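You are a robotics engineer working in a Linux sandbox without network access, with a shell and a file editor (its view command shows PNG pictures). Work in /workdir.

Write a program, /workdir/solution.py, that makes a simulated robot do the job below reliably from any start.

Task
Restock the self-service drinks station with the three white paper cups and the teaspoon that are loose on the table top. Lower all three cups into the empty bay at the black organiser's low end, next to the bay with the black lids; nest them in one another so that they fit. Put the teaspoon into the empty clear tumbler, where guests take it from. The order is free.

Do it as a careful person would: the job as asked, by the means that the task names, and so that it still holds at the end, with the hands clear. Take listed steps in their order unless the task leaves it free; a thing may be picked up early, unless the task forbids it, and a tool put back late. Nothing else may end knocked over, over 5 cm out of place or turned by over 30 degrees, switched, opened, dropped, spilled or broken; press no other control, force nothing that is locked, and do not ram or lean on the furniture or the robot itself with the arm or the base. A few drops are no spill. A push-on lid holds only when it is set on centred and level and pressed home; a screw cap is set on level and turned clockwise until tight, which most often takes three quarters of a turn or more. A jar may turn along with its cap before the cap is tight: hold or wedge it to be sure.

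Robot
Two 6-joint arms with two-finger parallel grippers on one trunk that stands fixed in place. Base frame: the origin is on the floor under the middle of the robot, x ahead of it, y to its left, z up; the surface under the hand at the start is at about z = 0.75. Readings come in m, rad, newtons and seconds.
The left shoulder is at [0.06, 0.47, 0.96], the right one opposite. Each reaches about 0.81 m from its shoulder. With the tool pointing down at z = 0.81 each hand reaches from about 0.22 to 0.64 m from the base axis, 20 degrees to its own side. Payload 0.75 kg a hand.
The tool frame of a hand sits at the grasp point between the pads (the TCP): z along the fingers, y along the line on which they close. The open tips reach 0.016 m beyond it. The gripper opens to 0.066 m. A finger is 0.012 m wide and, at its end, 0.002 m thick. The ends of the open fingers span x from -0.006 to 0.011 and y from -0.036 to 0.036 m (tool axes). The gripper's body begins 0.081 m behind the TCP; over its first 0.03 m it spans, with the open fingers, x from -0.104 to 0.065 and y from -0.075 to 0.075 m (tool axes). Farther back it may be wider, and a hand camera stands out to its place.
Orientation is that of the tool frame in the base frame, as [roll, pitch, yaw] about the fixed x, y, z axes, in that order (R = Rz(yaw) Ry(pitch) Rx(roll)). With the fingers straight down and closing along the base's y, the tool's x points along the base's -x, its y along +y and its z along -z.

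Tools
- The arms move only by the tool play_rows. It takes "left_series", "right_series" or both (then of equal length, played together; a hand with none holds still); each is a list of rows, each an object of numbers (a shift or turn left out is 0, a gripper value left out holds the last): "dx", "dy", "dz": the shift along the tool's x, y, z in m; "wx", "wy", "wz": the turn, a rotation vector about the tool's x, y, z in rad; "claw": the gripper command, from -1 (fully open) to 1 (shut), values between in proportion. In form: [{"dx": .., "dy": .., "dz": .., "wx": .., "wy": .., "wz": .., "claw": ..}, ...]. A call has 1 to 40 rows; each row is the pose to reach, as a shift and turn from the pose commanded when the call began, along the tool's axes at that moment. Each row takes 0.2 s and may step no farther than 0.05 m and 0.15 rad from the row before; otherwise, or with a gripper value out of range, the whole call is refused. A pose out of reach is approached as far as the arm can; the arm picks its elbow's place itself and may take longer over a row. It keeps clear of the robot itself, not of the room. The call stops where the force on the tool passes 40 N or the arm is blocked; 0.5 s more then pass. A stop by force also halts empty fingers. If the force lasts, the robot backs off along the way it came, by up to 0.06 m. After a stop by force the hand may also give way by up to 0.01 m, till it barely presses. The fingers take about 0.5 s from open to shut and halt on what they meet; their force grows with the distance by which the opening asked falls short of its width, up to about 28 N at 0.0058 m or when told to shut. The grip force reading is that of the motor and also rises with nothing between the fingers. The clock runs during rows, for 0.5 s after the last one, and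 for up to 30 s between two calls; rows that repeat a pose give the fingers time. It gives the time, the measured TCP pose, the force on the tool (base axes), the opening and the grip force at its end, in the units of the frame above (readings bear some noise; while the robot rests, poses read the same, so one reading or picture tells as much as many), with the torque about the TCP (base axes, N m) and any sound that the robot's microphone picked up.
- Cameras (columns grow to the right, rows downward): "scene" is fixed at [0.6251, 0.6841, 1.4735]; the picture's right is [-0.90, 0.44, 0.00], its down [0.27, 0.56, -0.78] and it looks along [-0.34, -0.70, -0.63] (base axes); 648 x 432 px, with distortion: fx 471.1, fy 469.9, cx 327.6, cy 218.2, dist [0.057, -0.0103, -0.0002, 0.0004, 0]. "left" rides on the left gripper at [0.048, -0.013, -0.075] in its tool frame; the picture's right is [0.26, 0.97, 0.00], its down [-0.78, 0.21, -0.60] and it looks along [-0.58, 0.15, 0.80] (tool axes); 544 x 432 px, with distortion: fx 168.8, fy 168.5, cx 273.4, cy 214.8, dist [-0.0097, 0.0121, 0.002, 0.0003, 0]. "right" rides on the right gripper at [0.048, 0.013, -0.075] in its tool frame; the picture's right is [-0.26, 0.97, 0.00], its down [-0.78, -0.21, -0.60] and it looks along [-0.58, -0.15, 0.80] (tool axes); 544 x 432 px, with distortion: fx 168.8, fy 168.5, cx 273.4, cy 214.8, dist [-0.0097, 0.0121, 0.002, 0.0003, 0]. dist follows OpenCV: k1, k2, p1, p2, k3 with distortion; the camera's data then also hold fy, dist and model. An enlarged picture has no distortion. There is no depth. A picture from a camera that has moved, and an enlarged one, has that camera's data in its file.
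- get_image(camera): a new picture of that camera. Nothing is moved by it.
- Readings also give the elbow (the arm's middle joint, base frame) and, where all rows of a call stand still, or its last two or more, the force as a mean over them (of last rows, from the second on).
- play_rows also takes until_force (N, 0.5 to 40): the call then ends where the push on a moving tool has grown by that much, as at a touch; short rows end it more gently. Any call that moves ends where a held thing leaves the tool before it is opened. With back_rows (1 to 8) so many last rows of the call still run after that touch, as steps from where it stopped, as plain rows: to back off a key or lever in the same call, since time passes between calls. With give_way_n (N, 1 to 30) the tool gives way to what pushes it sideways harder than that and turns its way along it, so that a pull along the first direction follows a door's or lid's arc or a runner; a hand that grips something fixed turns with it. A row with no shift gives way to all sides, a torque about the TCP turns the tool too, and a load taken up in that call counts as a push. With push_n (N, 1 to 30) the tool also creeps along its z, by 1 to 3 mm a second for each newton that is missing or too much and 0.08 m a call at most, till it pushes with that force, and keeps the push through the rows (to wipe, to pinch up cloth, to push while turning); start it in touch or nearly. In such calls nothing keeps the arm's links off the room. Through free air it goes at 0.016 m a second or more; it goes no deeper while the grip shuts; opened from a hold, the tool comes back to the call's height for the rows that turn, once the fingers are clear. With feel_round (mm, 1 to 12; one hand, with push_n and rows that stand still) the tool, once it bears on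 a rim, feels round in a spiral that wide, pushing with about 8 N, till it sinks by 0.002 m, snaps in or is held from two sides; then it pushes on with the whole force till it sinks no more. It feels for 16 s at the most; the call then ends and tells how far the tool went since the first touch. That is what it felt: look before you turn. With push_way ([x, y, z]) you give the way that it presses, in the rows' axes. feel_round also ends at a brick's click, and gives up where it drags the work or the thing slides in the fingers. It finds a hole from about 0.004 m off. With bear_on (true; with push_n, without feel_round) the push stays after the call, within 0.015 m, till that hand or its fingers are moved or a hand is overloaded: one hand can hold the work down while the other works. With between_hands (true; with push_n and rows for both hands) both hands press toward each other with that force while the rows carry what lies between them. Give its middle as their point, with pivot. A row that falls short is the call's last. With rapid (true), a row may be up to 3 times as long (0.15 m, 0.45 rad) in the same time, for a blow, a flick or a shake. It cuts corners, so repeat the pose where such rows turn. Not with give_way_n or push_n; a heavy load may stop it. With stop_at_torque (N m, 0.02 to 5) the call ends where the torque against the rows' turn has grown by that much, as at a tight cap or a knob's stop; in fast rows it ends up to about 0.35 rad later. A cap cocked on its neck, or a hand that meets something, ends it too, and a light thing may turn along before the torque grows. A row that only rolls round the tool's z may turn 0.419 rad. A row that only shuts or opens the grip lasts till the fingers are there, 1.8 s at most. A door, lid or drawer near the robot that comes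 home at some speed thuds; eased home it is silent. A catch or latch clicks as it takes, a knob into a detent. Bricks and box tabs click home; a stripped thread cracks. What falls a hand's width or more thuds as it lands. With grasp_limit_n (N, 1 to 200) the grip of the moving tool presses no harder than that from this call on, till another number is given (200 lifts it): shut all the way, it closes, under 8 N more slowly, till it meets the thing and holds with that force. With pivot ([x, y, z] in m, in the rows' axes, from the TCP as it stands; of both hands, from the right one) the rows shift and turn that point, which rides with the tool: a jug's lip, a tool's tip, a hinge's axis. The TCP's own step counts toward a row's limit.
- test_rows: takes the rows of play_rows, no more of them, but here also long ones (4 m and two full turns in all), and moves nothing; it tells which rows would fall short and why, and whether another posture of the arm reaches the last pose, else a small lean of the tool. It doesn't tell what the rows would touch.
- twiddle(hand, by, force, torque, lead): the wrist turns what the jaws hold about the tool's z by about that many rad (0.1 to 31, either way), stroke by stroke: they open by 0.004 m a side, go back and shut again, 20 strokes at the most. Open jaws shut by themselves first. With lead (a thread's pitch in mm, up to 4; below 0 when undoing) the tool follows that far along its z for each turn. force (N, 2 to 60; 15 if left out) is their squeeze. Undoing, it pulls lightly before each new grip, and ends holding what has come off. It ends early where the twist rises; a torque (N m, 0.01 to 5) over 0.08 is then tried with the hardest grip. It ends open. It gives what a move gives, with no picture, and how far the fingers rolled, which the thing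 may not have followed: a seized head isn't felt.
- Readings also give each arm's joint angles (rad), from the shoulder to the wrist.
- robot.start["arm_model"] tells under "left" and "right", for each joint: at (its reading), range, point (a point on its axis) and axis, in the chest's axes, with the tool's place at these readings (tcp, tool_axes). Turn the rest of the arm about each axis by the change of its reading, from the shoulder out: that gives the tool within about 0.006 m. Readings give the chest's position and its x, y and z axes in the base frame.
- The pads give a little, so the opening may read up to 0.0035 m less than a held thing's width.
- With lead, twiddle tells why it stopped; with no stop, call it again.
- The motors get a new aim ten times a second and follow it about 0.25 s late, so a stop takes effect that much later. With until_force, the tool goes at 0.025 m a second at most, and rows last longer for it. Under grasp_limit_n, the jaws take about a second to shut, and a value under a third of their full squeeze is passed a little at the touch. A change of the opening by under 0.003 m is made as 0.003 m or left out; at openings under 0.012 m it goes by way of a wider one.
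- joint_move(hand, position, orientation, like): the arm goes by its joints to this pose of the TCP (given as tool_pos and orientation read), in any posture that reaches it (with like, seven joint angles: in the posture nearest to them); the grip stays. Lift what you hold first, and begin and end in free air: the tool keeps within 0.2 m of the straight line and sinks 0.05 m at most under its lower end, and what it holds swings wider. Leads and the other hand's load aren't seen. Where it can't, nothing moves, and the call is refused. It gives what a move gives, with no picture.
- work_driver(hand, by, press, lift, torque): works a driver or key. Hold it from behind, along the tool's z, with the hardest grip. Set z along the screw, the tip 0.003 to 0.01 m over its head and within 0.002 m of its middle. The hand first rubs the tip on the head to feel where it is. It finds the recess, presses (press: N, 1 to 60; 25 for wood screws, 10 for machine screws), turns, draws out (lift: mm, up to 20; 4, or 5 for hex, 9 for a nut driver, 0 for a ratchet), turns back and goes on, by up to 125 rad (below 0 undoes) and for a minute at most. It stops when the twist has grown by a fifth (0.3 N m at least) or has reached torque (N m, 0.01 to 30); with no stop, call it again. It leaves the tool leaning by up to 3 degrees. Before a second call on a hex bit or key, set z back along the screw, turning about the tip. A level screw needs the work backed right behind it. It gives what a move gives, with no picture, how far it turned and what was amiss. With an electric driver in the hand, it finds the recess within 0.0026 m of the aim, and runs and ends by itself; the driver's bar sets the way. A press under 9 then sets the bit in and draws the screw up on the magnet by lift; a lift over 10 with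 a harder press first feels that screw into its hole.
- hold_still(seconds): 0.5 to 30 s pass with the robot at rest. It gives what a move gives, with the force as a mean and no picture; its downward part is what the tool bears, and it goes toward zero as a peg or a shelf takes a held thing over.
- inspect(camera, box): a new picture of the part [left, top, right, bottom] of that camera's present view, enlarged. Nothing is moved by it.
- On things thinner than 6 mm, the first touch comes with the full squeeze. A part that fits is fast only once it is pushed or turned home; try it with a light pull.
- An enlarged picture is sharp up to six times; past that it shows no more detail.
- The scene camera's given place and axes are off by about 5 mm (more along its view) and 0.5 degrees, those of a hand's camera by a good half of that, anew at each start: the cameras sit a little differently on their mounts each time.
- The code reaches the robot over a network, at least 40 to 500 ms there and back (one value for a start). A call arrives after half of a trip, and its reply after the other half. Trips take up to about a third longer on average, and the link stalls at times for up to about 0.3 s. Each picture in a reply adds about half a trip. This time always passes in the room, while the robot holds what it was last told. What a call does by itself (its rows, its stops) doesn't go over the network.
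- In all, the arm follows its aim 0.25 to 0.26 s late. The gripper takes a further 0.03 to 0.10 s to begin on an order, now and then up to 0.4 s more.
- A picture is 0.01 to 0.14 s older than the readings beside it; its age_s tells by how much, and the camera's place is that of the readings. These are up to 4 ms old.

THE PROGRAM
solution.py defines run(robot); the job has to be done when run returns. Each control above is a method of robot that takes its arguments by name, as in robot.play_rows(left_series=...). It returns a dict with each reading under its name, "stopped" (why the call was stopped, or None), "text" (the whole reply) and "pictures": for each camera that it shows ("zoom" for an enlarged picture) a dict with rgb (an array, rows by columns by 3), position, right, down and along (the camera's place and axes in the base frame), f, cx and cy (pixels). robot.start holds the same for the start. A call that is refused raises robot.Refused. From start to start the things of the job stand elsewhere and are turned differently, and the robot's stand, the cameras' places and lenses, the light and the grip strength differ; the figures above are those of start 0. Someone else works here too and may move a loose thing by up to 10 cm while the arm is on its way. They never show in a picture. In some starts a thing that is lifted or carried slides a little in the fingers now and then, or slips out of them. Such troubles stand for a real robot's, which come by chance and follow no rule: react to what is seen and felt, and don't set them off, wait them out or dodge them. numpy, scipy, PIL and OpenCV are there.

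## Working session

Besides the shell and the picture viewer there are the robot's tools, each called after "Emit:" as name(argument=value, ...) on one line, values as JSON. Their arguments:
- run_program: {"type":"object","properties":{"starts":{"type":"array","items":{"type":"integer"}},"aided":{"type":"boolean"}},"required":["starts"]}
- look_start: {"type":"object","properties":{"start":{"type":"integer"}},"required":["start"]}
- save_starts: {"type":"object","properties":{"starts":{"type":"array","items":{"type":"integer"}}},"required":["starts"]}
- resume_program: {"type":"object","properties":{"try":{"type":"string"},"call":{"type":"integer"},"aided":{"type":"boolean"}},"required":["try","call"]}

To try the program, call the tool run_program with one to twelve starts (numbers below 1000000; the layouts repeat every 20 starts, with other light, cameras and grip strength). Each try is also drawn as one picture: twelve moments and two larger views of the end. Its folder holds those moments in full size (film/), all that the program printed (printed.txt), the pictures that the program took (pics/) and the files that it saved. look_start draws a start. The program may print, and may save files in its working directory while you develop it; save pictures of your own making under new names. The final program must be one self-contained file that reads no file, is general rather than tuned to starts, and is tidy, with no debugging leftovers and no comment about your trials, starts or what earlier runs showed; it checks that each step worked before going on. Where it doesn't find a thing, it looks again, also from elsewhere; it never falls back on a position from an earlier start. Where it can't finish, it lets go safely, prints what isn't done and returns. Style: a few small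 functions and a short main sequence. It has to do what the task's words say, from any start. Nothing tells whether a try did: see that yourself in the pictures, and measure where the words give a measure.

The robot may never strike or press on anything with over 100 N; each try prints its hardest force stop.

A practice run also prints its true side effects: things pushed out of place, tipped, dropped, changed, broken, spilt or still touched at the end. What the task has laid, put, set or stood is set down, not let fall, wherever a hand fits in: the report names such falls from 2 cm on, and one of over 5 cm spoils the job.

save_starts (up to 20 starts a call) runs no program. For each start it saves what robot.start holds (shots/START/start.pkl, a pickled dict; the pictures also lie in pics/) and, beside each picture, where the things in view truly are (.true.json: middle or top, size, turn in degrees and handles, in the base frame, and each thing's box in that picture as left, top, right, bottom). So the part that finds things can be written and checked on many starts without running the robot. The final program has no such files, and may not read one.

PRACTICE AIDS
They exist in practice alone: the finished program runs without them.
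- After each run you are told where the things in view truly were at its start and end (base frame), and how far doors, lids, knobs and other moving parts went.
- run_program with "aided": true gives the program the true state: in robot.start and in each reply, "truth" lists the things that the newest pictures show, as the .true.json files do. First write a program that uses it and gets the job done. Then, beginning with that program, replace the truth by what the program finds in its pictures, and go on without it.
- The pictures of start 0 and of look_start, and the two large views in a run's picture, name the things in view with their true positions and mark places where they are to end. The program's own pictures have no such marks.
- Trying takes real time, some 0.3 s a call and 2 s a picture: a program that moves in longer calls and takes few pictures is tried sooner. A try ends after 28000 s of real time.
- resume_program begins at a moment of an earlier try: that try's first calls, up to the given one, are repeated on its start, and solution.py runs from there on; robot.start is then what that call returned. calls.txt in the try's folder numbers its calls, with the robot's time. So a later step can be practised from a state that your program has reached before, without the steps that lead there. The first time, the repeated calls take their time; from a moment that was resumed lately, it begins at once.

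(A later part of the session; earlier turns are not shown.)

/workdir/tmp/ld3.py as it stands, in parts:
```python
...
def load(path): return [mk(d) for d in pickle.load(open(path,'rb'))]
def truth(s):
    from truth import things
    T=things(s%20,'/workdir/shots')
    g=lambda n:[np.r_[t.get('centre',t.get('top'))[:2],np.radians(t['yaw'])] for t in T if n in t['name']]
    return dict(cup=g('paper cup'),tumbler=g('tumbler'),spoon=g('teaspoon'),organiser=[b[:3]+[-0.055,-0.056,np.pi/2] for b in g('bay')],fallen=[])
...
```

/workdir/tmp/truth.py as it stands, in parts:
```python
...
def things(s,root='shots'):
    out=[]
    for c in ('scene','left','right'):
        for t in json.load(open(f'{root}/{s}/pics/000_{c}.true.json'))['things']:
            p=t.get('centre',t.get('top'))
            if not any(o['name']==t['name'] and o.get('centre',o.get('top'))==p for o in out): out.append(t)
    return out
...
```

```bash
cd /workdir; cat dev/c_robot.py
```

```text
# ---------------------------------------------------------------- cameras and arms

class Camera:
    """One of the robot's cameras; error holds its calibration."""

    def __init__(self, robot, name):
        self.robot, self.name, self.lens = robot, name, robot.start["pictures"][name]

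    def enlarged(self, box):
        picture = self.robot.inspect(camera=self.name, box=[int(side) for side in box])["pictures"]["zoom"]
        return View(picture, self.placing(picture))

    def look_at(self, points, least=1.0):
        """Pictures, enlarged at least that many times, that together show the points."""
        whole = View(self.lens, self.placing())
        size, pixels, centre = whole.size, whole.project(points), whole.lens[:2, 2]
        spread = (((pixels - centre) / self.lens["f"]) ** 2).sum(axis=1, keepdims=True)
        pixels = centre + (pixels - centre) * (1 + self.lens["dist"][0] * np.minimum(spread, 1))
        pixels = pixels[whole.shows(pixels)]
        if len(pixels) == 0:
            return []
        low, high = np.maximum(pixels.min(axis=0) - 6, 0), np.minimum(pixels.max(axis=0) + 6, size)
        tile = size * np.clip(((high - low) / size).max(), 1 / 6, 1 / least)
        counts = np.maximum(np.ceil((high - low - 12) / (tile - 12) - 1e-6), 1)
        offsets = [(np.arange(n) - (n - 1) / 2) * (step - 12) for n, step in zip(counts, tile)]
        corners = [np.clip((low + high - tile) / 2 + [x, y], 0, size - tile) for x in offsets[0] for y in offsets[1]]
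        return [self.enlarged([*corner, *(corner + tile)]) for corner in corners
                if ((pixels >= corner) & (pixels <= corner + tile)).all(axis=1).any()]


class SceneCamera(Camera):
    ERROR_SPREAD = np.array([0.006] * 3 + [0.007] * 3)

    def __init__(self, robot):
        super().__init__(robot, "scene")
        self.error, self.given = np.zeros(6), camera_pose(self.lens)

    def placing(self, picture=None):
        return lambda: nudged(self.given, self.error)

    def tiles(self):
        """Enlarged pictures that cover the work area."""
        grid = Grid(TABLE + 0.05, 0.02)
        return self.look_at(grid.point(*np.indices((len(grid.x), len(grid.y))).reshape(2, -1)), least=2.5)


class Hand(Camera):
    """An arm with its gripper and camera. Poses are true ones: the readings corrected by the calibration
    (offsets of the joints, of the whole arm, of the camera on its mount, and of the fingers)."""

    ERROR_SPREAD = np.array([0.03, 0.001, 0.001, 0.07, 0.07, 0.07] + [0.015] * 3 + [0.003] * 3 + [0.005] * 3)
    OPEN = 0.066

    def __init__(self, robot, name):
        super().__init__(robot, name)
        self.side = 1 if name == "left" else -1
        self.chain = Chain(robot.start["arm_model"][name], robot.start["chest position"])
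        self.shoulder = self.chain.points[1]
        self.error, self.finger_offset = np.zeros(15), np.zeros(3)
        self.mount = inverse(self.read(robot.start)) @ camera_pose(self.lens)
        self.aim, self.aim_known = self.angles, False
        self.lags, self.ways = np.zeros((3, 6)), np.zeros(6, int)

    def read(self, reply):
        tool = pose(Rotation.from_euler("xyz", reply[self.name + "_orientation"]).as_matrix(),
                    reply[self.name + "_tool_pos"])
        self.angles = np.array(reply[self.name + "_joint angles"])[JOINTS]
        self.angles = self.angles_for(tool)
        self.width = reply[self.name + "_width"]
        return tool

    def angles_for(self, read_tool):
        """Joint angles from a read pose, which is given more finely than they are."""
        angles = self.chain.solve(read_tool, self.angles)
        return self.angles if angles is None else angles

    def flange(self, angles):
        return shifted(self.chain.forward(angles + self.error[:6]), self.error[6:9])

    def tool(self, angles=None):
        return self.flange(self.angles if angles is None else angles) @ pose(place=self.finger_offset)

    def placing(self, picture=None):
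        if picture is not None:
            self.angles = self.angles_for(camera_pose(picture) @ inverse(self.mount))
        angles = self.angles
        return lambda: self.flange(angles) @ nudged(self.mount, self.error[9:])

    def find_fingers(self, views):
        """Finds where the fingers truly are from pictures of this hand's camera."""
        views = [copy(view) for view in views]
        for view in views:
            view.locate = lambda: nudged(self.mount, self.error[9:])
        self.finger_offset = fit(views, fingers, np.eye(4), [0.002] * 3 + [0] * 3, reach=0.008)[:3, 3]

    def radial(self, point):
        """The heading from the shoulder to the point."""
        return np.arctan2(point[1] - self.shoulder[1], point[0] - self.shoulder[0])

    def posture(self, goal, near=None):
        """Joint angles for a pose, well clear of the limits and of the stretched and straight-wrist postures."""
        flange = shifted(goal @ pose(place=-self.finger_offset), -self.error[6:9])
        seed = self.chain.rough_solution(flange) if near is None else near + self.error[:6]
        angles = None if seed is None else self.chain.solve(flange, seed)
        if angles is None:
            return None
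        angles = angles - self.error[:6]
        return angles if self.freedom(angles) > 0 else None

    def freedom(self, angles):
        """How far the posture is from the nearest limit."""
        low, high = self.chain.limits.T
        return min((angles - low).min() - 0.06, (high - angles).min() - 0.06, angles[2] - 0.45, angles[4] - 0.25)

    def line(self, goal, start=None, step=0.01):
        """Postures along the straight way to a pose, or None where the arm cannot follow it."""
        path = [self.angles if start is None else start]
        first = self.tool(path[0])
        change = difference(first, goal)
        count = int(np.ceil(max(np.linalg.norm(change[:3]) / step, np.linalg.norm(change[3:]) / (5 * step), 1)))
        for part in np.arange(1, count + 1) / count:
            path.append(self.posture(nudged(first, change * part), path[-1]))
            if path[-1] is None:
                return None
        return path[1:]

    def play(self, aims, width=None, **options):
        """Sends joint aims as rows; a stop leaves the commanded pose unknown."""
        origin, rows = inverse(self.chain.forward(self.aim)), []
        for aim in aims:
            step = origin @ self.chain.forward(aim)
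            rows.append(dict(zip(("dx", "dy", "dz", "wx", "wy", "wz"), map(float, np.r_[step[:3, 3], rotvec(step)]))))
            if width is not None:
                rows[-1]["claw"] = float(1 - 2 * width / self.OPEN)
        reply = self.robot.play_rows(**{self.name + "_series": rows}, **options)
        self.read(reply)
        self.aim = aims[-1]
        if reply["stopped"]:
            self.aim, self.aim_known = self.angles + self.lags[1:].mean(axis=0), False
            self.ways[:] = 0
        return reply["stopped"]

    def follow(self, path, width=None, **options):
        """Moves through postures. Each joint is aimed ahead by the lag that its friction last showed in that
        direction. Returns why the move was stopped, or None."""
        for first in range(0, len(path), 39):
            before, lag, aims = self.angles, self.aim - self.angles, []
            for angles in path[first:first + 39] + [path[first:first + 39][-1]]:
                moves = np.abs(angles - before) > 0.0004
                self.ways = np.where(moves, np.sign(angles - before), self.ways).astype(int)
                wanted = np.where(self.ways == 0, lag, self.lags[self.ways, range(6)])
                before, lag = np.where(moves, angles, before), lag + np.clip(wanted - lag, -0.025, 0.025)
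                aims.append(angles + lag)
            stopped = self.play(aims, width, **options)
            if stopped:
                return stopped
            self.lags[self.ways, range(6)] = np.clip(self.aim - self.angles, -0.06, 0.06)
        return None

    def sweep(self, goal, start=None):
        """Postures evenly spaced in the joints up to the goal posture."""
        start = self.angles if start is None else start
        count = int(np.ceil(max(np.abs(goal - start) @ [0.6, 0.6, 0.45, 0.2, 0.2, 0] / 0.025,
                                np.abs(goal - start).sum() / 0.1, 1)))
        return list(np.linspace(start, goal, count + 1)[1:])

    def jump(self, goal):
        """A move by the joints through free air, after which the commanded pose is known."""
        tool = self.chain.forward(goal)
        self.read(self.robot.joint_move(hand=self.name, position=tool[:3, 3].tolist(),
                                        orientation=Rotation.from_matrix(tool[:3, :3]).as_euler("xyz").tolist(),
                                        like=np.insert(goal, 2, 0).tolist()))
        self.aim, self.aim_known = goal, True
        self.ways[:] = 0

    def move(self, goal, step=0.01, within=None, width=None, **options):
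        """Moves straight to a pose and, if asked, corrects until it is within that distance of it."""
        for _ in range(4):
            path = self.line(goal, step=step)
            if path is None:
                raise Trouble(f"the {self.name} arm cannot reach a pose")
            stopped = self.follow(path, width, **options)
            if stopped or within is None or np.linalg.norm(difference(self.tool(), goal)[:3]) < within:
                return stopped
        return None

    def grip(self, width, **options):
        self.play([self.aim] * 4, width, **options)


def calibrate(scene, hands):
    """Finds the errors of the arms and cameras from the table's pattern, seen by the scene camera and, in
    several postures, by each hand."""
    tiles = scene.tiles()
    views = []
    for hand in hands:
        for x, y, z, roll, lean, tip in CALIBRATION_POSES:
            place = np.array([x, hand.side * y, z])
            axes = tool_down(hand.radial(place) + hand.side * roll, lean, hand.side * tip)
            hand.follow(hand.sweep(hand.posture(pose(axes, place))))
            views.append(hand.enlarged(HAND_VIEW))
        hand.follow(hand.sweep(parked(hand)))
    cameras = [scene, *hands]
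    spread = np.concatenate([camera.ERROR_SPREAD for camera in cameras])

    def misfit(errors):
        for camera, error in zip(cameras, np.split(errors, np.cumsum([len(c.error) for c in cameras]))):
            camera.error = error
        fixed = tiles[0].locate()
        return np.concatenate([(on_table(view.locate(), own) - on_table(fixed, other))[:, :2].ravel() / cell
                               for view, own, other in pairs] + [0.5 * errors / spread])

    errors = np.zeros(len(spread))
    for cell, reach in ((0.002, 0.07), (0.001, 0.006)):
        grid = Grid(TABLE, cell)
        reference, pairs = merged([texture(tile, grid) for tile in tiles]), []
        for view in views:
            own, other = match_texture(texture(view, grid), reference, grid, reach)
            pairs.append((view, apply(inverse(view.locate()), own), apply(inverse(tiles[0].locate()), other)))
        errors = least_squares(misfit, errors, x_scale=spread, loss="soft_l1").x
        misfit(errors)
    for hand, own in zip(hands, np.split(np.array(views), len(hands))):
        hand.find_fingers(own)


def parked(hand):
    place = hand.shoulder + [0.15, hand.side * 0.22, 0.17]
    return hand.posture(pose(tool_down(hand.radial(place)), place))
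```

```bash
cd /workdir; cat dev/d_plan.py; cat dev/exp4.py; cat tmp/ld2.py tmp/ld3.py tmp/p1.py
```

```text
# ---------------------------------------------------------------- what is on the table

class Layout:
    """The things on the table, as found in a set of pictures."""

    def __init__(self, views, with_spoon):
        best = lambda found, least: found[0][1] if found[0][0] > least else None
        self.organiser = best(find(views, organiser, [TABLE], turns=90, cell=0.004, count=3), 0.33)
        self.tumbler = best(find(views, tumbler_rim, [TABLE + TUMBLER_HEIGHT], lift=0.001), 0.55)
        self.spoon = best(find(views, spoon, [TABLE], turns=90, count=12), 0.5) if with_spoon else None
        self.bay, self.stack, self.cups = None if self.organiser is None else self.empty_bay(views), None, []
        rims = TABLE + CUP_HEIGHT + NEST_STEP * np.arange(3)
        self.add_cups(frame for score, frame in find(views, cup_rim, rims, lift=0.003) if score > 0.6)
        if len(self.cups) + self.stacked() < 3:
            fallen = find(views, fallen_cup, [TABLE], turns=48, cell=0.004)
            self.add_cups(frame @ CUP_ON_SIDE for score, frame in fallen if score > 0.5)

    def empty_bay(self, views):
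        """The floor of the bay at the low end that does not hold the lids."""
        lids = [fit(views, lid_rim, self.organiser @ pose(place=bay + 0.042 * UP), [0.005, 0.005, 0.004, 0, 0, 0])
                for bay in BAYS]
        empty = np.argmin([support(views, lid_rim, frame)[:3].mean() for frame in lids])
        return apply(self.organiser, BAYS[empty] + BAY_FLOOR * UP)

    def add_cups(self, frames):
        for frame in frames:
            if any(apart(frame, other) < 0.04 for other in self.all_cups()):
                continue
            if self.bay is not None and apart(frame, pose(place=self.bay)) < 0.045 and frame[2, 2] > 0.9:
                self.stack = frame
            else:
                self.cups.append(frame)

    def all_cups(self):
        return self.cups + ([] if self.stack is None else [self.stack])

    def stacked(self):
        return 0 if self.stack is None else 1 + round((self.stack[2, 3] - self.bay[2] - CUP_HEIGHT) / NEST_STEP)

    def blocks(self):
        """Upright solids round the things and the robot's stand: frame of the top, half sizes, corner radius."""
        blocks = [(pose(place=[0, 0, 0.832]), [0.183, 1], 0)]
        if self.organiser is not None:
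            blocks += [(self.organiser @ pose(place=[x, 0, top]), [0.289 - x, 0.127], 0)
                       for x, top in ((0.1445, 0.075), (0.17, 0.10), (0.195, 0.135))]
        if self.tumbler is not None:
            blocks.append((self.tumbler, [0, 0], TUMBLER_RIM + 0.002))
        for frame in self.all_cups():
            for depth, radius in ((0, CUP_RIM), (0.5, 0.037), (1, CUP_BASE)):
                middle = apply(frame, -depth * CUP_HEIGHT * UP)
                blocks.append((pose(place=middle + radius * np.hypot(*frame[:2, 2]) * UP), [0, 0], radius + 0.002))
        return blocks


def apart(frame, other):
    return np.linalg.norm(frame[:2, 3] - other[:2, 3])


def clearance(points, blocks):
    """The least distance from the points to the blocks."""
    gaps = []
    for frame, half, radius in blocks:
        local = apply(inverse(frame), points)
        beside = np.linalg.norm(np.maximum(np.abs(local[:, :2]) - half, 0), axis=1) - radius
        gaps.append(np.maximum(beside, local[:, 2]).min())
    return min(gaps)


# ---------------------------------------------------------------- choosing grips and ways

def box(x, y, z):
    """Points that fill a box."""
    axes = [np.linspace(low, high, 2 + int((high - low) / 0.03)) for low, high in (x, y, z)]
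    return np.stack(np.meshgrid(*axes), axis=-1).reshape(-1, 3)


PALM = np.r_[box((-0.03, 0.022), (-0.035, 0.035), (-0.08, -0.03)), box((-0.022, 0.025), (-0.075, 0.075), (-0.11, -0.08)),
             box((0.03, 0.065), (-0.03, 0.03), (-0.09, -0.06)), box((-0.12, -0.06), (-0.03, 0.03), (-0.135, -0.085)),
             box((-0.035, 0.035), (-0.035, 0.035), (-0.24, -0.11))]
GRIPPER = np.r_[PALM, box((-0.002, 0.009), (-0.017, 0.017), (0.0, 0.016))]
TURNS = np.arange(24) * np.pi / 12


class Cup:
    name, shape, opening, hover = "cup", staticmethod(cup), 0.028, 0.035
    body = np.r_[circle(CUP_RIM), circle(0.037, height=-CUP_HEIGHT / 2), circle(CUP_BASE, height=-CUP_HEIGHT)]
    at_rest, in_hand = [0.004, 0.004, 0.002, 0.015, 0.015, 0], [0.003, 0.003, 0.003, 0.05, 0.05, 0]

    @staticmethod
    def grips():
        """Pinches of the rim, as poses of the tool in the cup's frame, each with what speaks against it."""
        for lean, side, turn in product((0.44, 0.7, 0.95), (1, -1), TURNS):
            axes = tool_down(turn, 0, -side * 0.1) @ rot([0, -lean, 0])
            wall = 0.0427 * heading(turn - side * np.pi / 2) - 0.007 * UP
            yield pose(axes, wall - axes @ [0.003, 0, 0.008]), 0.5 * (lean - 0.44) + 0.15 * (side < 0)

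    @staticmethod
    def standing(place):
        """The poses in which a cup stands on that point."""
        return [pose(rot(UP * turn), place + CUP_HEIGHT * UP) for turn in TURNS]


class Spoon:
    name, shape, opening, hover = "teaspoon", staticmethod(spoon), 0.02, 0.03
    body = spoon(UP)[::4, :3]
    at_rest, in_hand = [0.004, 0.004, 0, 0, 0, 0.06], [0.003, 0.002, 0.002, 0.08, 0.08, 0.04]

    @staticmethod
    def grips():
        """Pinches of the handle, the camera facing the bowl and the fingertips just clear of the table."""
        for lean, tip in product((0.45, 0.3, 0.15, 0, -0.15, -0.3), (0, -0.2, 0.2)):
            axes = tool_down(np.pi, 0, tip) @ rot([0, lean, 0])
            place = [-0.019, 0, 0.0015 + 0.005 * abs(lean) + 0.01 * abs(tip)]
            yield pose(axes, place - axes @ [0.0037, 0, 0.016]), 0.25 * abs(lean - 0.35) + 0.8 * abs(tip)

    @staticmethod
    def standing(place):
        """The poses in which the spoon lies on that point."""
        return [pose(rot(UP * turn), place) for turn in TURNS]

    @staticmethod
    def leaning(tumbler):
        """The poses in which the spoon stands on its bowl in the tumbler, leaning towards the rim."""
        floor = tumbler[:3, 3] - (TUMBLER_HEIGHT - TUMBLER_FLOOR) * UP
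        frames = (rot(UP * turn) @ rot([0, np.pi / 2 - 0.42, 0]) for turn in TURNS)
        return [pose(axes, floor + 0.016 * heading(turn) - axes @ SPOON_TIP) for axes, turn in zip(frames, TURNS)]


def ease(hand, tool, approach, blocks):
    """How comfortably the hand takes a pose from the approach offset; below zero if it cannot."""
    poses = (tool, shifted(tool, approach))
    if min(min(clearance(apply(each, GRIPPER), blocks), apply(each, PALM)[:, 2].min() - TABLE) for each in poses) < 0.008:
        return -np.inf
    postures = [hand.posture(each) for each in poses]
    if any(angles is None for angles in postures) or np.abs(postures[0] - postures[1]).max() > 1:
        return -np.inf
    return min(0.45, *map(hand.freedom, postures)) - 0.03 * abs(postures[0][5]) - 0.05 * abs(postures[0][3])


def best_target(hand, grip, targets, rise, blocks):
    """Of the poses that a held thing may end in, the one that the hand brings it to most easily, and how easily."""
    scores = [ease(hand, target @ grip, rise * UP, blocks) for target in targets]
    return max(scores), targets[np.argmax(scores)]


def way_up(hand, angles, points, height, blocks):
    """Postures from the given one up until all points pass that height, drawing in if the reach needs it."""
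    tool = hand.tool(angles)
    rise = max(height - apply(tool, points)[:, 2].min(), 0)
    for pull in (0, 0.04, 0.08, 0.12):
        path = hand.line(shifted(tool, rise * UP - pull * heading(hand.radial(tool[:3, 3]))), angles)
        if path and (pull == 0 or is_clear(hand, path, points, blocks, 0.008)):
            return path
    return None


def is_clear(hand, path, points, blocks, margin):
    swept = np.concatenate([apply(hand.tool(angles), points) for angles in path])
    return min(clearance(swept, blocks), swept[:, 2].min() - TABLE) > margin


def route(hand, goal, points, blocks):
    """Legs of a way to the goal posture: up, across above everything, and down."""
    ceiling = max(frame[2, 3] for frame, _, _ in blocks)
    for spare in (0.025, 0.05, 0.09):
        up, down = (way_up(hand, angles, points, ceiling + spare, blocks) for angles in (hand.angles, goal))
        if up and down and is_clear(hand, across := hand.sweep(down[-1], up[-1]), points, blocks, 0.02):
            return up, across, down[-2::-1] + [goal]
    raise Trouble(f"the {hand.name} arm finds no free way")


def run(robot):
    import pickle
    _init = View.__init__
    def init(self, picture, locate):
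        _init(self, picture, locate); self.picture = picture
    View.__init__ = init
    def dump(v): return dict(jpg=cv2.imencode('.png', v.picture['rgb'])[1], f=v.picture['f'], cx=v.picture['cx'], cy=v.picture['cy'], cam=v.locate())
    scene, hands = SceneCamera(robot), [Hand(robot, "left"), Hand(robot, "right")]
    for hand in hands:
        hand.jump(parked(hand))
    calibrate(scene, hands)
    for c in (scene, *hands): print(c.name, np.round(c.error * 1000, 1).tolist(), np.round(getattr(c, 'finger_offset', 0) * 1000, 1))
    views = []
    for hand in hands:
        for x, y, z, lean in SURVEY_POSES:
            hand.follow(hand.sweep(hand.posture(pose(tool_down(0, lean), [x, hand.side * y, z]))))
            views.append(hand.enlarged(HAND_VIEW))
        hand.follow(hand.sweep(parked(hand)))
    views += scene.tiles()
    pickle.dump([dump(v) for v in views], open('survey0.pkl', 'wb'))
import sys,pickle,os
src=''.join(open('/workdir/dev/'+f).read() for f in sorted(os.listdir('/workdir/dev')) if f[1]=='_' and f.endswith('.py'))
exec(compile(src,'all','exec'))
np.set_printoptions(suppress=True,precision=2,linewidth=180)
def mk(d):
    return View(dict(rgb=d['rgb'],f=d['focus'][0],fy=d['focus'][1],cx=d['centre'][0],cy=d['centre'][1],dist=d['dist']),lambda c=d['cam']:c)
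def draw(v,polys,k=1,gamma=0.6,col=(0,255,0),dots=False,im=None):
    if im is None: im=cv2.resize((255*(v.rgb[...,::-1]/255)**gamma).astype(np.uint8),None,fx=k,fy=k,interpolation=cv2.INTER_CUBIC)
    for P in polys:
        uv=(v.project(np.array(P,float))+0.5)*k-0.5
        if dots:
            for u in uv:
                if abs(u).max()<9000: cv2.circle(im,tuple(np.round(u*16).astype(int)),16,col,-1,cv2.LINE_AA,4)
        elif np.abs(uv).max()<9000: cv2.polylines(im,[np.round(uv*16).astype(np.int32)],False,col,1,cv2.LINE_AA,4)
    return im
def mont(ims,n,name='/workdir/tmp/a.png'):
    h=max(i.shape[0] for i in ims); w=max(i.shape[1] for i in ims)
    ims=[cv2.copyMakeBorder(i,0,h-i.shape[0],0,w-i.shape[1],0) for i in ims]
    while len(ims)%n: ims.append(ims[0]*0)
    cv2.imwrite(name,np.vstack([np.hstack(ims[i:i+n]) for i in range(0,len(ims),n)]))
def boxlines(lo,hi):
    L=[]
    for ax in range(3):
        o=[i for i in range(3) if i!=ax]
        for a in (lo,hi):
            for b in (lo,hi):
                p=np.zeros(3);q=np.zeros(3);p[ax]=lo[ax];q[ax]=hi[ax];p[o[0]]=q[o[0]]=a[o[0]];p[o[1]]=q[o[1]]=b[o[1]];L.append([p,q])
    return np.array(L)
from ld2 import *
import time
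def mk(d):
    rgb=cv2.imdecode(d['jpg'],1)
    v=View(dict(rgb=rgb,f=d['f'],cx=d['cx'],cy=d['cy']),lambda c=d['cam']:c); v.rgb=rgb; return v
def load(path): return [mk(d) for d in pickle.load(open(path,'rb'))]
def truth(s):
    from truth import things
    T=things(s%20,'/workdir/shots')
    g=lambda n:[np.r_[t.get('centre',t.get('top'))[:2],np.radians(t['yaw'])] for t in T if n in t['name']]
    return dict(cup=g('paper cup'),tumbler=g('tumbler'),spoon=g('teaspoon'),organiser=[b[:3]+[-0.055,-0.056,np.pi/2] for b in g('bay')],fallen=[])
def show(v,shape,frame,k=1,im=None,col=(0,255,0),gamma=.6):
    return draw(v,[carried(frame,shape(apply(inverse(frame),v.eye)))[:,:3]],dots=True,k=k,im=im,col=col,gamma=gamma)
from ld3 import *
class R: start=pickle.load(open('/workdir/shots/0/start.pkl','rb'))
H=[Hand(R,'left'),Hand(R,'right')]
for s in range(20):
    T=truth(s); L=Layout.__new__(Layout)
    o=T['organiser'][0]; L.organiser=pose(place=[*o[:2],.75]); L.bay=apply(L.organiser,BAYS[0]+.003*UP); L.tumbler=pose(place=[*T['tumbler'][0][:2],.841]); L.cups=[]; L.stack=pose(place=L.bay+.161*UP)
    sp=pose(rot(UP*T['spoon'][0][2]),[*T['spoon'][0][:2],.75]); B=L.blocks(); Bp=[b for b in B if b[0] is not L.tumbler]
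    t0=time.time(); o=''
    for h in H:
        o+=f' {h.name[0]}: '
        R=[]
        for k,(g,c) in enumerate(Spoon.grips()):
            a=ease(h,sp@g,.03*UP,B)
            if a>-9: b=best_target(h,g,Spoon.leaning(L.tumbler),.095,Bp)[0]; R.append((min(a,b+.1)-c,a,b,(0.45, 0.3, 0.15, 0, -0.15, -0.3)[k//3],(0,-.2,.2)[k%3]))
        o+=f'{len(R)} {np.array(max(R)) if R else ""}'
    print(s,o,round(time.time()-t0,1))
```

```bash
cd /workdir; cat dev/exp3.py; cat runs/005_start0/printed.txt | head -80; cat tmp/truth.py; cat start0/pics/000_scene.json | head -50
```

```text
RIM, BASE, HEIGHT = 0.0434, 0.030, 0.129
RING = circle(1)
RING_ALONG = np.cross(UP, RING)


def rim_outline(frame):
    def outline(values, eye):
        f = nudged(frame, np.r_[values[:3], frame[:3, :2] @ values[3:5]])
        return apply(f, RIM * RING), RING_ALONG @ f[:3, :3].T, 0.0015, 1
    return outline


def fit_rim(views, frame, spread):
    v, sup = fit_outline(views, rim_outline(frame), np.zeros(5), spread)
    return nudged(frame, np.r_[v[:3], frame[:3, :2] @ v[3:5]]), sup


def rim_pinch(azimuth, lean, side=1):
    axes = rot(UP * azimuth) @ np.diag([-1.0, 1, -1]) @ rot([-side * 0.096, 0, 0]) @ rot([0, -lean, 0])
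    return pose(axes, 0.0422 * heading(azimuth - side * np.pi / 2) - 0.007 * UP - axes @ [0.003, 0, 0.008])


def run(robot):
    import pickle
    scene, hands = SceneCamera(robot), [Hand(robot, "left"), Hand(robot, "right")]
    left, right = hands
    for hand in hands:
        hand.jump(parked(hand))
    tiles, views = calibrate(scene, [left])
    out = []
    def dump(v): return dict(rgb=v.rgb, focus=v.focus, centre=v.centre, dist=v.dist, cam=v.locate())
    def truth():
        r = robot.get_image(camera='scene')
        return [t for t in r['truth'] if t['name'] in ('paper cup', 'teaspoon', 'tumbler')]
    def look(frame, tag, spread, cams):
        pts = apply(frame, np.r_[circle(0.055), circle(0.04, -0.135)])
        vs = [v for c in cams for v in c.look_at(pts)]
        f, sup = fit_rim(vs, frame, spread)
        print(tag, 'd', np.round(difference(frame, f) * 1000, 1), 'at', np.round(f[:3, 3], 4), 'axis', np.round(f[:3, 2], 3), np.round(sup, 2), 'w', left.width)
        out.append(dict(tag=tag, views=[dump(v) for v in vs], frame=f, tool=left.tool()))
        pickle.dump(out, open('exp3.pkl', 'wb'))
        return f, sup
    T = robot.start['truth']
    bay = np.array([t['top'] for t in T if 'bay' in t['name']][0])
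    off = None
    for k in range(3):
        tr = truth()
        print([(t['name'], t['centre'], t['tilt']) for t in tr])
        cups = sorted([t for t in tr if t['name'] == 'paper cup' and t['centre'][0] < 0.54 and t['tilt'] < 5], key=lambda t: np.linalg.norm(bay - t['centre']))
        if not cups: break
        cup = pose(place=[*cups[0]['centre'][:2], 0.879])
        cup, _ = look(cup, 'scene', [.005, .005, .0005, .001, .001], [scene])
        if off is None: off = np.r_[cup[:2, 3] - cups[0]['centre'][:2], 0]
        lean = 0.44
        best = max(np.arange(-3.14, 3.14, 0.1), key=lambda a: (lambda q: -9 if q is None else min(left.freedom(q), 0.5) - 0.05 * abs(q[5]))(left.posture(cup @ rim_pinch(a, lean))))
        grasp = rim_pinch(best, lean)
        high = shifted(cup @ grasp, UP * 0.14)
        left.follow(left.sweep(left.posture(high)), width=0.03)
        left.move(shifted(cup @ grasp, UP * 0.035))
        cup2, sup = look(cup, 'hover', [.004, .004, .002, .001, .001], [left, scene])
        if sup[0] < 0.4:
            print('LOST', truth())
            left.move(high); left.follow(left.sweep(parked(left)))
            continue
        cup = cup2
        left.move(shifted(cup @ grasp, UP * 0.02), within=0.002)
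        print(left.move(cup @ grasp, step=0.005, within=0.0015), np.round(difference(left.tool(), cup @ grasp) * 1000, 1))
        left.grip(0)
        cup, _ = look(cup, 'shut', [.002, .002, .002, .03, .03], [left, scene])
        held = inverse(left.tool()) @ cup
        h = 0.15 if k else 0.14
        print(left.move(shifted(left.tool(), UP * h)))
        cup, _ = look(left.tool() @ held, 'lifted', [.002, .002, .002, .05, .05], [left, scene])
        held = inverse(left.tool()) @ cup
        print([(t['name'], t['centre'], t['tilt']) for t in truth()])
        target = bay + off + UP * HEIGHT if k == 0 else stack[:3, 3] + UP * 0.018
        top = np.r_[target[:2], cup[2, 3]]
        a = max(np.arange(-3.14, 3.14, 0.1), key=lambda a: (lambda q: -9 if q is None else left.freedom(q))(left.posture(pose(rot(UP * a), top) @ inverse(held))))
        goal = pose(rot(UP * a), top) @ inverse(held)
        print('posture', left.posture(goal))
        print(left.move(goal, step=0.02))
        cup, sup = look(left.tool() @ held, 'above', [.002, .002, .002, .05, .05], [left, scene])
        held = inverse(left.tool()) @ cup
        print([(t['name'], t['centre'], t['tilt']) for t in truth()])
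        left.move(pose(rot(UP * a), top) @ inverse(held), within=0.002)
        for dz in (0.05, 0.002):
            goal = pose(rot(UP * a), target + UP * dz) @ inverse(held)
            print(left.move(goal, step=0.006, within=0.002), np.round(difference(left.tool(), goal) * 1000, 1))
        cup, sup = look(left.tool() @ held, 'down', [.002, .002, .002, .05, .05], [left, scene])
        left.grip(0.022)
        left.move(shifted(left.tool(), UP * 0.04))
        stack, sup = look(shifted(cup, -UP * 0.003), 'left', [.003, .003, .005, .02, .02], [left, scene])
        left.move(shifted(left.tool(), UP * 0.08))
        left.follow(left.sweep(parked(left)))
    print([(t['name'], t['centre'], t['tilt']) for t in truth()])
[('paper cup', [0.451, 0.171, 0.815], 0), ('paper cup', [0.422, 0.314, 0.815], 0), ('paper cup', [0.249, 0.207, 0.815], 0), ('teaspoon', [0.351, -0.042, 0.757], 0), ('tumbler', [0.483, -0.198, 0.796], 0)]
scene d [-9.5 -0.7 -1.5  1.7 -0.3  0. ] at [0.4415 0.1703 0.8775] axis [-0.    -0.002  1.   ] [1.] w 0.0659
hover d [ 0.4  1.1  1.4 -1.  -0.3 -0. ] at [0.4419 0.1714 0.8789] axis [-0.001 -0.001  1.   ] [0.62 1.  ] w 0.03
None [ 0.4 -0.2  0.   3.5 -3.1 -1.9]
shut d [0.7 1.5 2.3 3.9 5.9 0. ] at [0.4426 0.1729 0.8812] axis [ 0.005 -0.005  1.   ] [0.32 0.78] w 0.0019
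None
lifted d [ -0.8   0.3  -0.8 -47.7 -54.2  -0.7] at [0.4421 0.1729 1.0115] axis [-0.036  0.019  0.999] [0.26 0.74] w 0.0007
[('paper cup', [0.453, 0.168, 0.945], 3), ('paper cup', [0.422, 0.314, 0.815], 0), ('paper cup', [0.249, 0.207, 0.815], 0), ('teaspoon', [0.351, -0.042, 0.757], 0), ('tumbler', [0.483, -0.198, 0.796], 0)]
posture [ 0.55282562  0.54903726  0.98980598  0.11586341  1.18143015 -0.7420488 ]
None
above d [-2.6 -1.1 -1.1 -3.9 -9.6 -0. ] at [0.5841 0.1627 1.0083] axis [-0.013  0.002  1.   ] [0.51 0.76] w 0.0007
[('paper cup', [0.593, 0.164, 0.944], 0), ('paper cup', [0.422, 0.314, 0.815], 0), ('paper cup', [0.249, 0.207, 0.815], 0), ('teaspoon', [0.351, -0.042, 0.757], 0), ('tumbler', [0.483, -0.198, 0.796], 0)]
None [  0.1  -2.2   3.  -10.1  -0.5  -4.1]
None [ 0.6  0.5 -1.   1.1 -5.9 -1.6]
down d [-0.3 -0.8 -0.2  9.1  6.  -0.1] at [0.5855 0.161  0.8845] axis [ 0.012 -0.008  1.   ] [0.57 0.71] w 0.0007
left d [ -2.7   0.6   0.9  -7.  -15.3  -0. ] at [0.5828 0.1616 0.8823] axis [-0.003 -0.001  1.   ] [0.82 0.99] w 0.0218
[('paper cup', [0.592, 0.163, 0.818], 0), ('paper cup', [0.422, 0.314, 0.815], 0), ('paper cup', [0.249, 0.207, 0.815], 0), ('teaspoon', [0.351, -0.042, 0.757], 0), ('tumbler', [0.483, -0.198, 0.796], 0)]
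scene d [-7.6  0.1 -1.6  2.2 -0.4  0. ] at [0.4144 0.3141 0.8774] axis [-0.    -0.002  1.   ] [1.] w 0.0218
hover d [ 0.3  1.   1.5  0.4 -0.2 -0. ] at [0.4147 0.3151 0.8789] axis [-0.001 -0.003  1.   ] [0.82 0.82] w 0.0296
None [ 0.3 -1.1  0.2  1.1  1.5 -7.6]
shut d [-0.9  0.7  0.5 -3.6 -6.4 -0. ] at [0.4138 0.3159 0.8794] axis [-0.007  0.001  1.   ] [0.39 0.72] w 0.0015
None
lifted d [  0.   -0.4  -0.4 -41.  -17.8   0.2] at [0.4126 0.3134 1.0255] axis [-0.013  0.043  0.999] [0.46 0.64] w 0.0011
[('paper cup', [0.592, 0.163, 0.818], 0), ('paper cup', [0.421, 0.309, 0.962], 3), ('paper cup', [0.249, 0.207, 0.815], 0), ('teaspoon', [0.351, -0.042, 0.757], 0), ('tumbler', [0.483, -0.198, 0.796], 0)]
posture [ 0.55096222  0.5104036   1.01813149  0.1324399   1.14570055 -0.75384956]
None
above d [ 0.1 -0.8  1.4 -8.8 -9.6 -0. ] at [0.583  0.1605 1.0237] axis [-0.008  0.003  1.   ] [0.54 0.82] w 0.0011
[('paper cup', [0.592, 0.163, 0.818], 0), ('paper cup', [0.592, 0.162, 0.96], 0), ('paper cup', [0.249, 0.207, 0.815], 0), ('teaspoon', [0.351, -0.042, 0.757], 0), ('tumbler', [0.483, -0.198, 0.796], 0)]
None [ 0.1  0.5 -0.2  0.2 -0.7  0. ]
None [ 0.8  0.1 -0.3  2.2  0.1 -1.7]
down d [-0.2 -0.8  0.   8.2 10.  -0. ] at [0.5818 0.1608 0.9026] axis [ 0.01  -0.006  1.   ] [0.58 0.71] w 0.0011
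left d [ -1.    0.6  -1.5  -5.8 -12.6  -0. ] at [0.5808 0.1614 0.8981] axis [-0.003 -0.     1.   ] [0.82 0.94] w 0.0222
[('paper cup', [0.59, 0.163, 0.818], 0), ('paper cup', [0.59, 0.163, 0.834], 0), ('paper cup', [0.249, 0.207, 0.815], 0), ('teaspoon', [0.351, -0.042, 0.757], 0), ('tumbler', [0.483, -0.198, 0.796], 0)]
scene d [-10.4   2.3  -1.7   2.7  -1.8   0. ] at [0.2386 0.2093 0.8773] axis [-0.002 -0.003  1.   ] [1.] w 0.0222
hover d [ 1.5  1.2  2.  -0.7 -0.7 -0. ] at [0.2401 0.2105 0.8794] axis [-0.002 -0.002  1.   ] [0.82 1.  ] w 0.03
None [ 0.8 -0.2 -0.3 -3.3 -0.6  1.8]
shut d [-1.7 -0.7 -0.2  4.9 -1.2  0. ] at [0.2384 0.2099 0.8792] axis [-0.004 -0.007  1.   ] [0.53 0.89] w 0.0011
None
lifted d [ -0.2  -0.6  -0.3 -32.5   6.4   0.3] at [0.2366 0.2097 1.0255] axis [0.013 0.014 1.   ] [0.35 0.89] w 0.0007
[('paper cup', [0.59, 0.163, 0.818], 0), ('paper cup', [0.59, 0.163, 0.834], 0), ('paper cup', [0.245, 0.205, 0.961], 1), ('teaspoon', [0.351, -0.042, 0.757], 0), ('tumbler', [0.483, -0.198, 0.796], 0)]
posture [ 0.56473345  0.50984858  1.01614089  0.10834303  1.13876469 -0.63952199]
None
above d [-0.4  0.2 -0.6 41.6 40.7 -0.7] at [0.5741 0.156  1.0301] axis [ 0.045 -0.03   0.999] [0.58 0.78] w 0.0011
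[('paper cup', [0.601, 0.155, 0.822], 31), ('paper cup', [0.611, 0.155, 0.836], 32), ('paper cup', [0.58, 0.159, 0.966], 4), ('teaspoon', [0.351, -0.042, 0.757], 0), ('tumbler', [0.483, -0.198, 0.796], 0)]
None [-0.8  0.8 -1.   0.5  8.2  3.8]
None [-2.4  4.2 -9.4 13.2 18.9  4.1]
down d [ -1.4  -2.5   5.3 120.4 -29.7   2.7] at [0.5819 0.1546 0.9334] axis [-0.048 -0.107  0.993] [0.5  0.67] w 0.0015
left d [ -1.    6.4 -11.  -32.4  10.4  -0.5] at [0.5809 0.1609 0.9194] axis [-0.038 -0.075  0.996] [0.29 0.  ] w 0.0215
[('paper cup', [0.65, 0.184, 0.818], 0), ('paper cup', [0.65, 0.184, 0.834], 0), ('paper cup', [0.5, 0.195, 0.787], 83), ('teaspoon', [0.351, -0.042, 0.757], 0), ('tumbler', [0.483, -0.198, 0.796], 0)]
import json,pickle,numpy as np
def things(s,root='shots'):
    out=[]
    for c in ('scene','left','right'):
        for t in json.load(open(f'{root}/{s}/pics/000_{c}.true.json'))['things']:
            p=t.get('centre',t.get('top'))
            if not any(o['name']==t['name'] and o.get('centre',o.get('top'))==p for o in out): out.append(t)
    return out
if __name__=='__main__':
  for s in range(20):
    d=pickle.load(open(f'shots/{s}/start.pkl','rb'))
    print('---',s,d['left_tool_pos'],d['right_tool_pos'],d['chest position'],d['pictures']['scene']['position'],d['pictures']['scene']['along'],d['pictures']['scene']['f'])
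    o=''
    lid=0
    for t in things(s):
        if t['name']=='cup lid':
            if abs(t['centre'][2]-0.791)>0.003: continue
        o+=f"{t['name'][-8:]} {t.get('centre',t.get('top'))} {t.get('size') if t['name'] not in ('cup lid',) else ''} {t.get('yaw')}; ".replace('[0.09, 0.09, 0.13]','').replace('[0.14, 0.029, 0.014]','').replace('[0.08, 0.078, 0.092]','').replace('[0.136, 0.104]','')
    print(o)
{"position": [0.6251, 0.6841, 1.4735], "right": [-0.899, 0.4379, 0.0], "down": [0.2748, 0.5643, -0.7785], "along": [-0.3409, -0.6999, -0.6277], "f": 471.1, "cx": 327.6, "cy": 218.2, "fy": 469.9, "dist": [0.057, -0.0103, -0.0002, 0.0004, 0], "model": "radial", "age_s": 0.047}
```

View /workdir/start0/pics/000_scene.png

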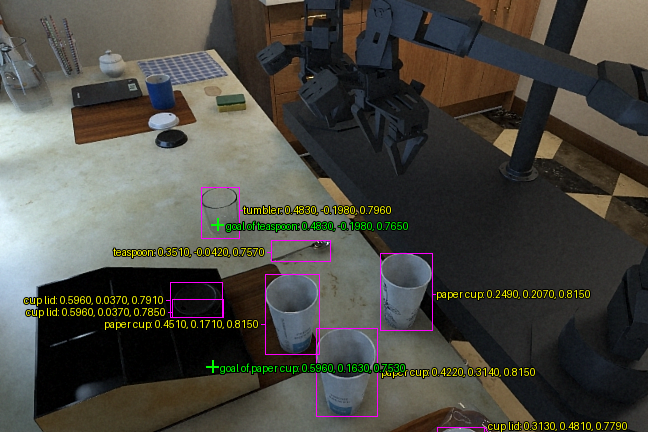

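```bash
cd /workdir; cat > tmp/l1.py <<'E'
from ld3 import *
from truth import things
for s in range(20):
    T=truth(s)
    print(s,'cups',[np.round(c[:2],2).tolist() for c in T['cup']],'tumb',np.round(T['tumbler'][0][:2],2),'spoon',np.round(T['spoon'][0],2),'org',np.round(T['organiser'][0],2), sorted(set(t['name'] for t in things(s,'/workdir/shots'))-{'paper cup','teaspoon','tumbler','cup lid'}) if s<2 else '')
E
cd tmp; python l1.py; cat ../shots/0/pics/000_scene.true.json | python -c "
import json,sys
for t in json.load(sys.stdin)['things']: print(t)"
```

```text
0 cups [[0.45, 0.17], [0.42, 0.31], [0.25, 0.21]] tumb [ 0.48 -0.2 ] spoon [ 0.35 -0.04  3.07] org [0.54 0.11 0.  ] ['front left organiser bay']
1 cups [[0.44, 0.18], [0.35, 0.36], [0.29, 0.24]] tumb [ 0.59 -0.12] spoon [ 0.27 -0.05  0.82] org [0.54 0.16 0.  ] ['front left organiser bay', 'plastic bag', 'wooden tray']
2 cups [[0.39, 0.24], [0.42, 0.37], [0.25, 0.25]] tumb [ 0.5 -0.2] spoon [ 0.24 -0.01 -0.84] org [0.54 0.16 0.  ] 
3 cups [[0.39, 0.13], [0.41, 0.28], [0.26, 0.26]] tumb [ 0.6  -0.14] spoon [ 0.28 -0.12 -2.18] org [0.54 0.11 0.  ] 
4 cups [[0.47, 0.15], [0.42, 0.28], [0.25, 0.2]] tumb [ 0.55 -0.24] spoon [0.44 0.04 0.72] org [0.54 0.11 0.  ] 
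5 cups [[0.42, 0.14], [0.42, 0.29], [0.27, 0.21]] tumb [ 0.58 -0.1 ] spoon [ 0.36 -0.04  1.99] org [0.54 0.11 0.  ] 
6 cups [[0.45, 0.22], [0.4, 0.34], [0.26, 0.25]] tumb [ 0.47 -0.13] spoon [ 0.41  0.07 -1.87] org [0.54 0.16 0.  ] 
7 cups [[0.46, 0.2], [0.42, 0.33], [0.29, 0.23]] tumb [ 0.56 -0.05] spoon [ 0.3   0.14 -2.98] org [0.54 0.16 0.  ] 
8 cups [[0.47, 0.21], [0.42, 0.35], [0.25, 0.27]] tumb [ 0.59 -0.06] spoon [0.25 0.02 0.66] org [0.54 0.16 0.  ] 
9 cups [[0.44, 0.17], [0.42, 0.31], [0.28, 0.21]] tumb [ 0.6  -0.15] spoon [ 0.28 -0.13 -1.97] org [0.54 0.11 0.  ] 
10 cups [[0.44, 0.16], [0.37, 0.29], [0.24, 0.21]] tumb [ 0.6  -0.15] spoon [ 0.36 -0.15 -0.35] org [0.54 0.11 0.  ] 
11 cups [[0.45, 0.12], [0.4, 0.27], [0.26, 0.22]] tumb [ 0.52 -0.19] spoon [ 0.39 -0.1  -3.07] org [0.54 0.11 0.  ] 
12 cups [[0.44, 0.16], [0.4, 0.32], [0.23, 0.27]] tumb [ 0.55 -0.21] spoon [0.24 0.06 1.38] org [0.54 0.11 0.  ] 
13 cups [[0.45, 0.18], [0.42, 0.33], [0.26, 0.25]] tumb [ 0.5  -0.15] spoon [ 0.31 -0.1  -2.5 ] org [0.54 0.16 0.  ] 
14 cups [[0.41, 0.13], [0.34, 0.31], [0.28, 0.16]] tumb [ 0.55 -0.22] spoon [ 0.23  0.02 -1.22] org [0.54 0.11 0.  ] 
15 cups [[0.46, 0.2], [0.41, 0.36], [0.28, 0.31]] tumb [ 0.47 -0.15] spoon [ 0.45  0.02 -2.6 ] org [0.54 0.16 0.  ] 
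16 cups [[0.44, 0.15], [0.4, 0.3], [0.28, 0.29]] tumb [ 0.6  -0.09] spoon [ 0.34 -0.11 -2.3 ] org [0.54 0.11 0.  ] 
17 cups [[0.45, 0.2], [0.4, 0.36], [0.29, 0.29]] tumb [ 0.51 -0.1 ] spoon [ 0.32 -0.03 -2.98] org [0.54 0.16 0.  ] 
18 cups [[0.42, 0.13], [0.41, 0.28], [0.25, 0.27]] tumb [ 0.47 -0.25] spoon [ 0.41  0.01 -0.26] org [0.54 0.11 0.  ] 
19 cups [[0.42, 0.14], [0.42, 0.3], [0.27, 0.2]] tumb [ 0.62 -0.14] spoon [ 0.29  0.02 -1.54] org [0.54 0.11 0.  ] 
{'name': 'paper cup', 'centre': [0.451, 0.171, 0.815], 'size': [0.09, 0.09, 0.13], 'yaw': 73.0, 'tilt': 0, 'foot_top_z': [0.75, 0.88], 'box': [265, 274, 319, 354]}
{'name': 'front left organiser bay', 'top': [0.596, 0.163, 0.753], 'size': [0.136, 0.104], 'yaw': -90.0}
{'name': 'paper cup', 'centre': [0.422, 0.314, 0.815], 'size': [0.09, 0.09, 0.13], 'yaw': 23.0, 'tilt': 0, 'foot_top_z': [0.75, 0.88], 'box': [316, 328, 377, 416]}
{'name': 'paper cup', 'centre': [0.249, 0.207, 0.815], 'size': [0.09, 0.09, 0.13], 'yaw': -137.0, 'tilt': 0, 'foot_top_z': [0.75, 0.88], 'box': [380, 253, 432, 330]}
{'name': 'teaspoon', 'centre': [0.351, -0.042, 0.757], 'size': [0.14, 0.029, 0.014], 'yaw': 176.0, 'tilt': 0, 'foot_top_z': [0.75, 0.764], 'handles': [[0.37, -0.043, 0.757]], 'box': [271, 240, 330, 261]}
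{'name': 'tumbler', 'centre': [0.483, -0.198, 0.796], 'size': [0.08, 0.078, 0.092], 'yaw': 140.0, 'tilt': 0, 'foot_top_z': [0.75, 0.842], 'box': [201, 187, 239, 238]}
{'name': 'cup lid', 'centre': [0.596, 0.037, 0.791], 'size': [0.095, 0.095, 0.017], 'yaw': 120.0, 'tilt': 0, 'foot_top_z': [0.783, 0.8], 'box': [170, 282, 222, 317]}
{'name': 'cup lid', 'centre': [0.596, 0.037, 0.785], 'size': [0.095, 0.095, 0.017], 'yaw': 30.0, 'tilt': 0, 'foot_top_z': [0.777, 0.794], 'box': [172, 299, 223, 317]}
{'name': 'cup lid', 'centre': [0.596, 0.037, 0.779], 'size': [0.095, 0.095, 0.017], 'yaw': -60.0, 'tilt': 0, 'foot_top_z': [0.771, 0.788]}
{'name': 'cup lid', 'centre': [0.313, 0.481, 0.779], 'size': [0.095, 0.095, 0.017], 'yaw': -115.0, 'tilt': 0, 'foot_top_z': [0.77, 0.787], 'box': [437, 427, 484, 438]}
```

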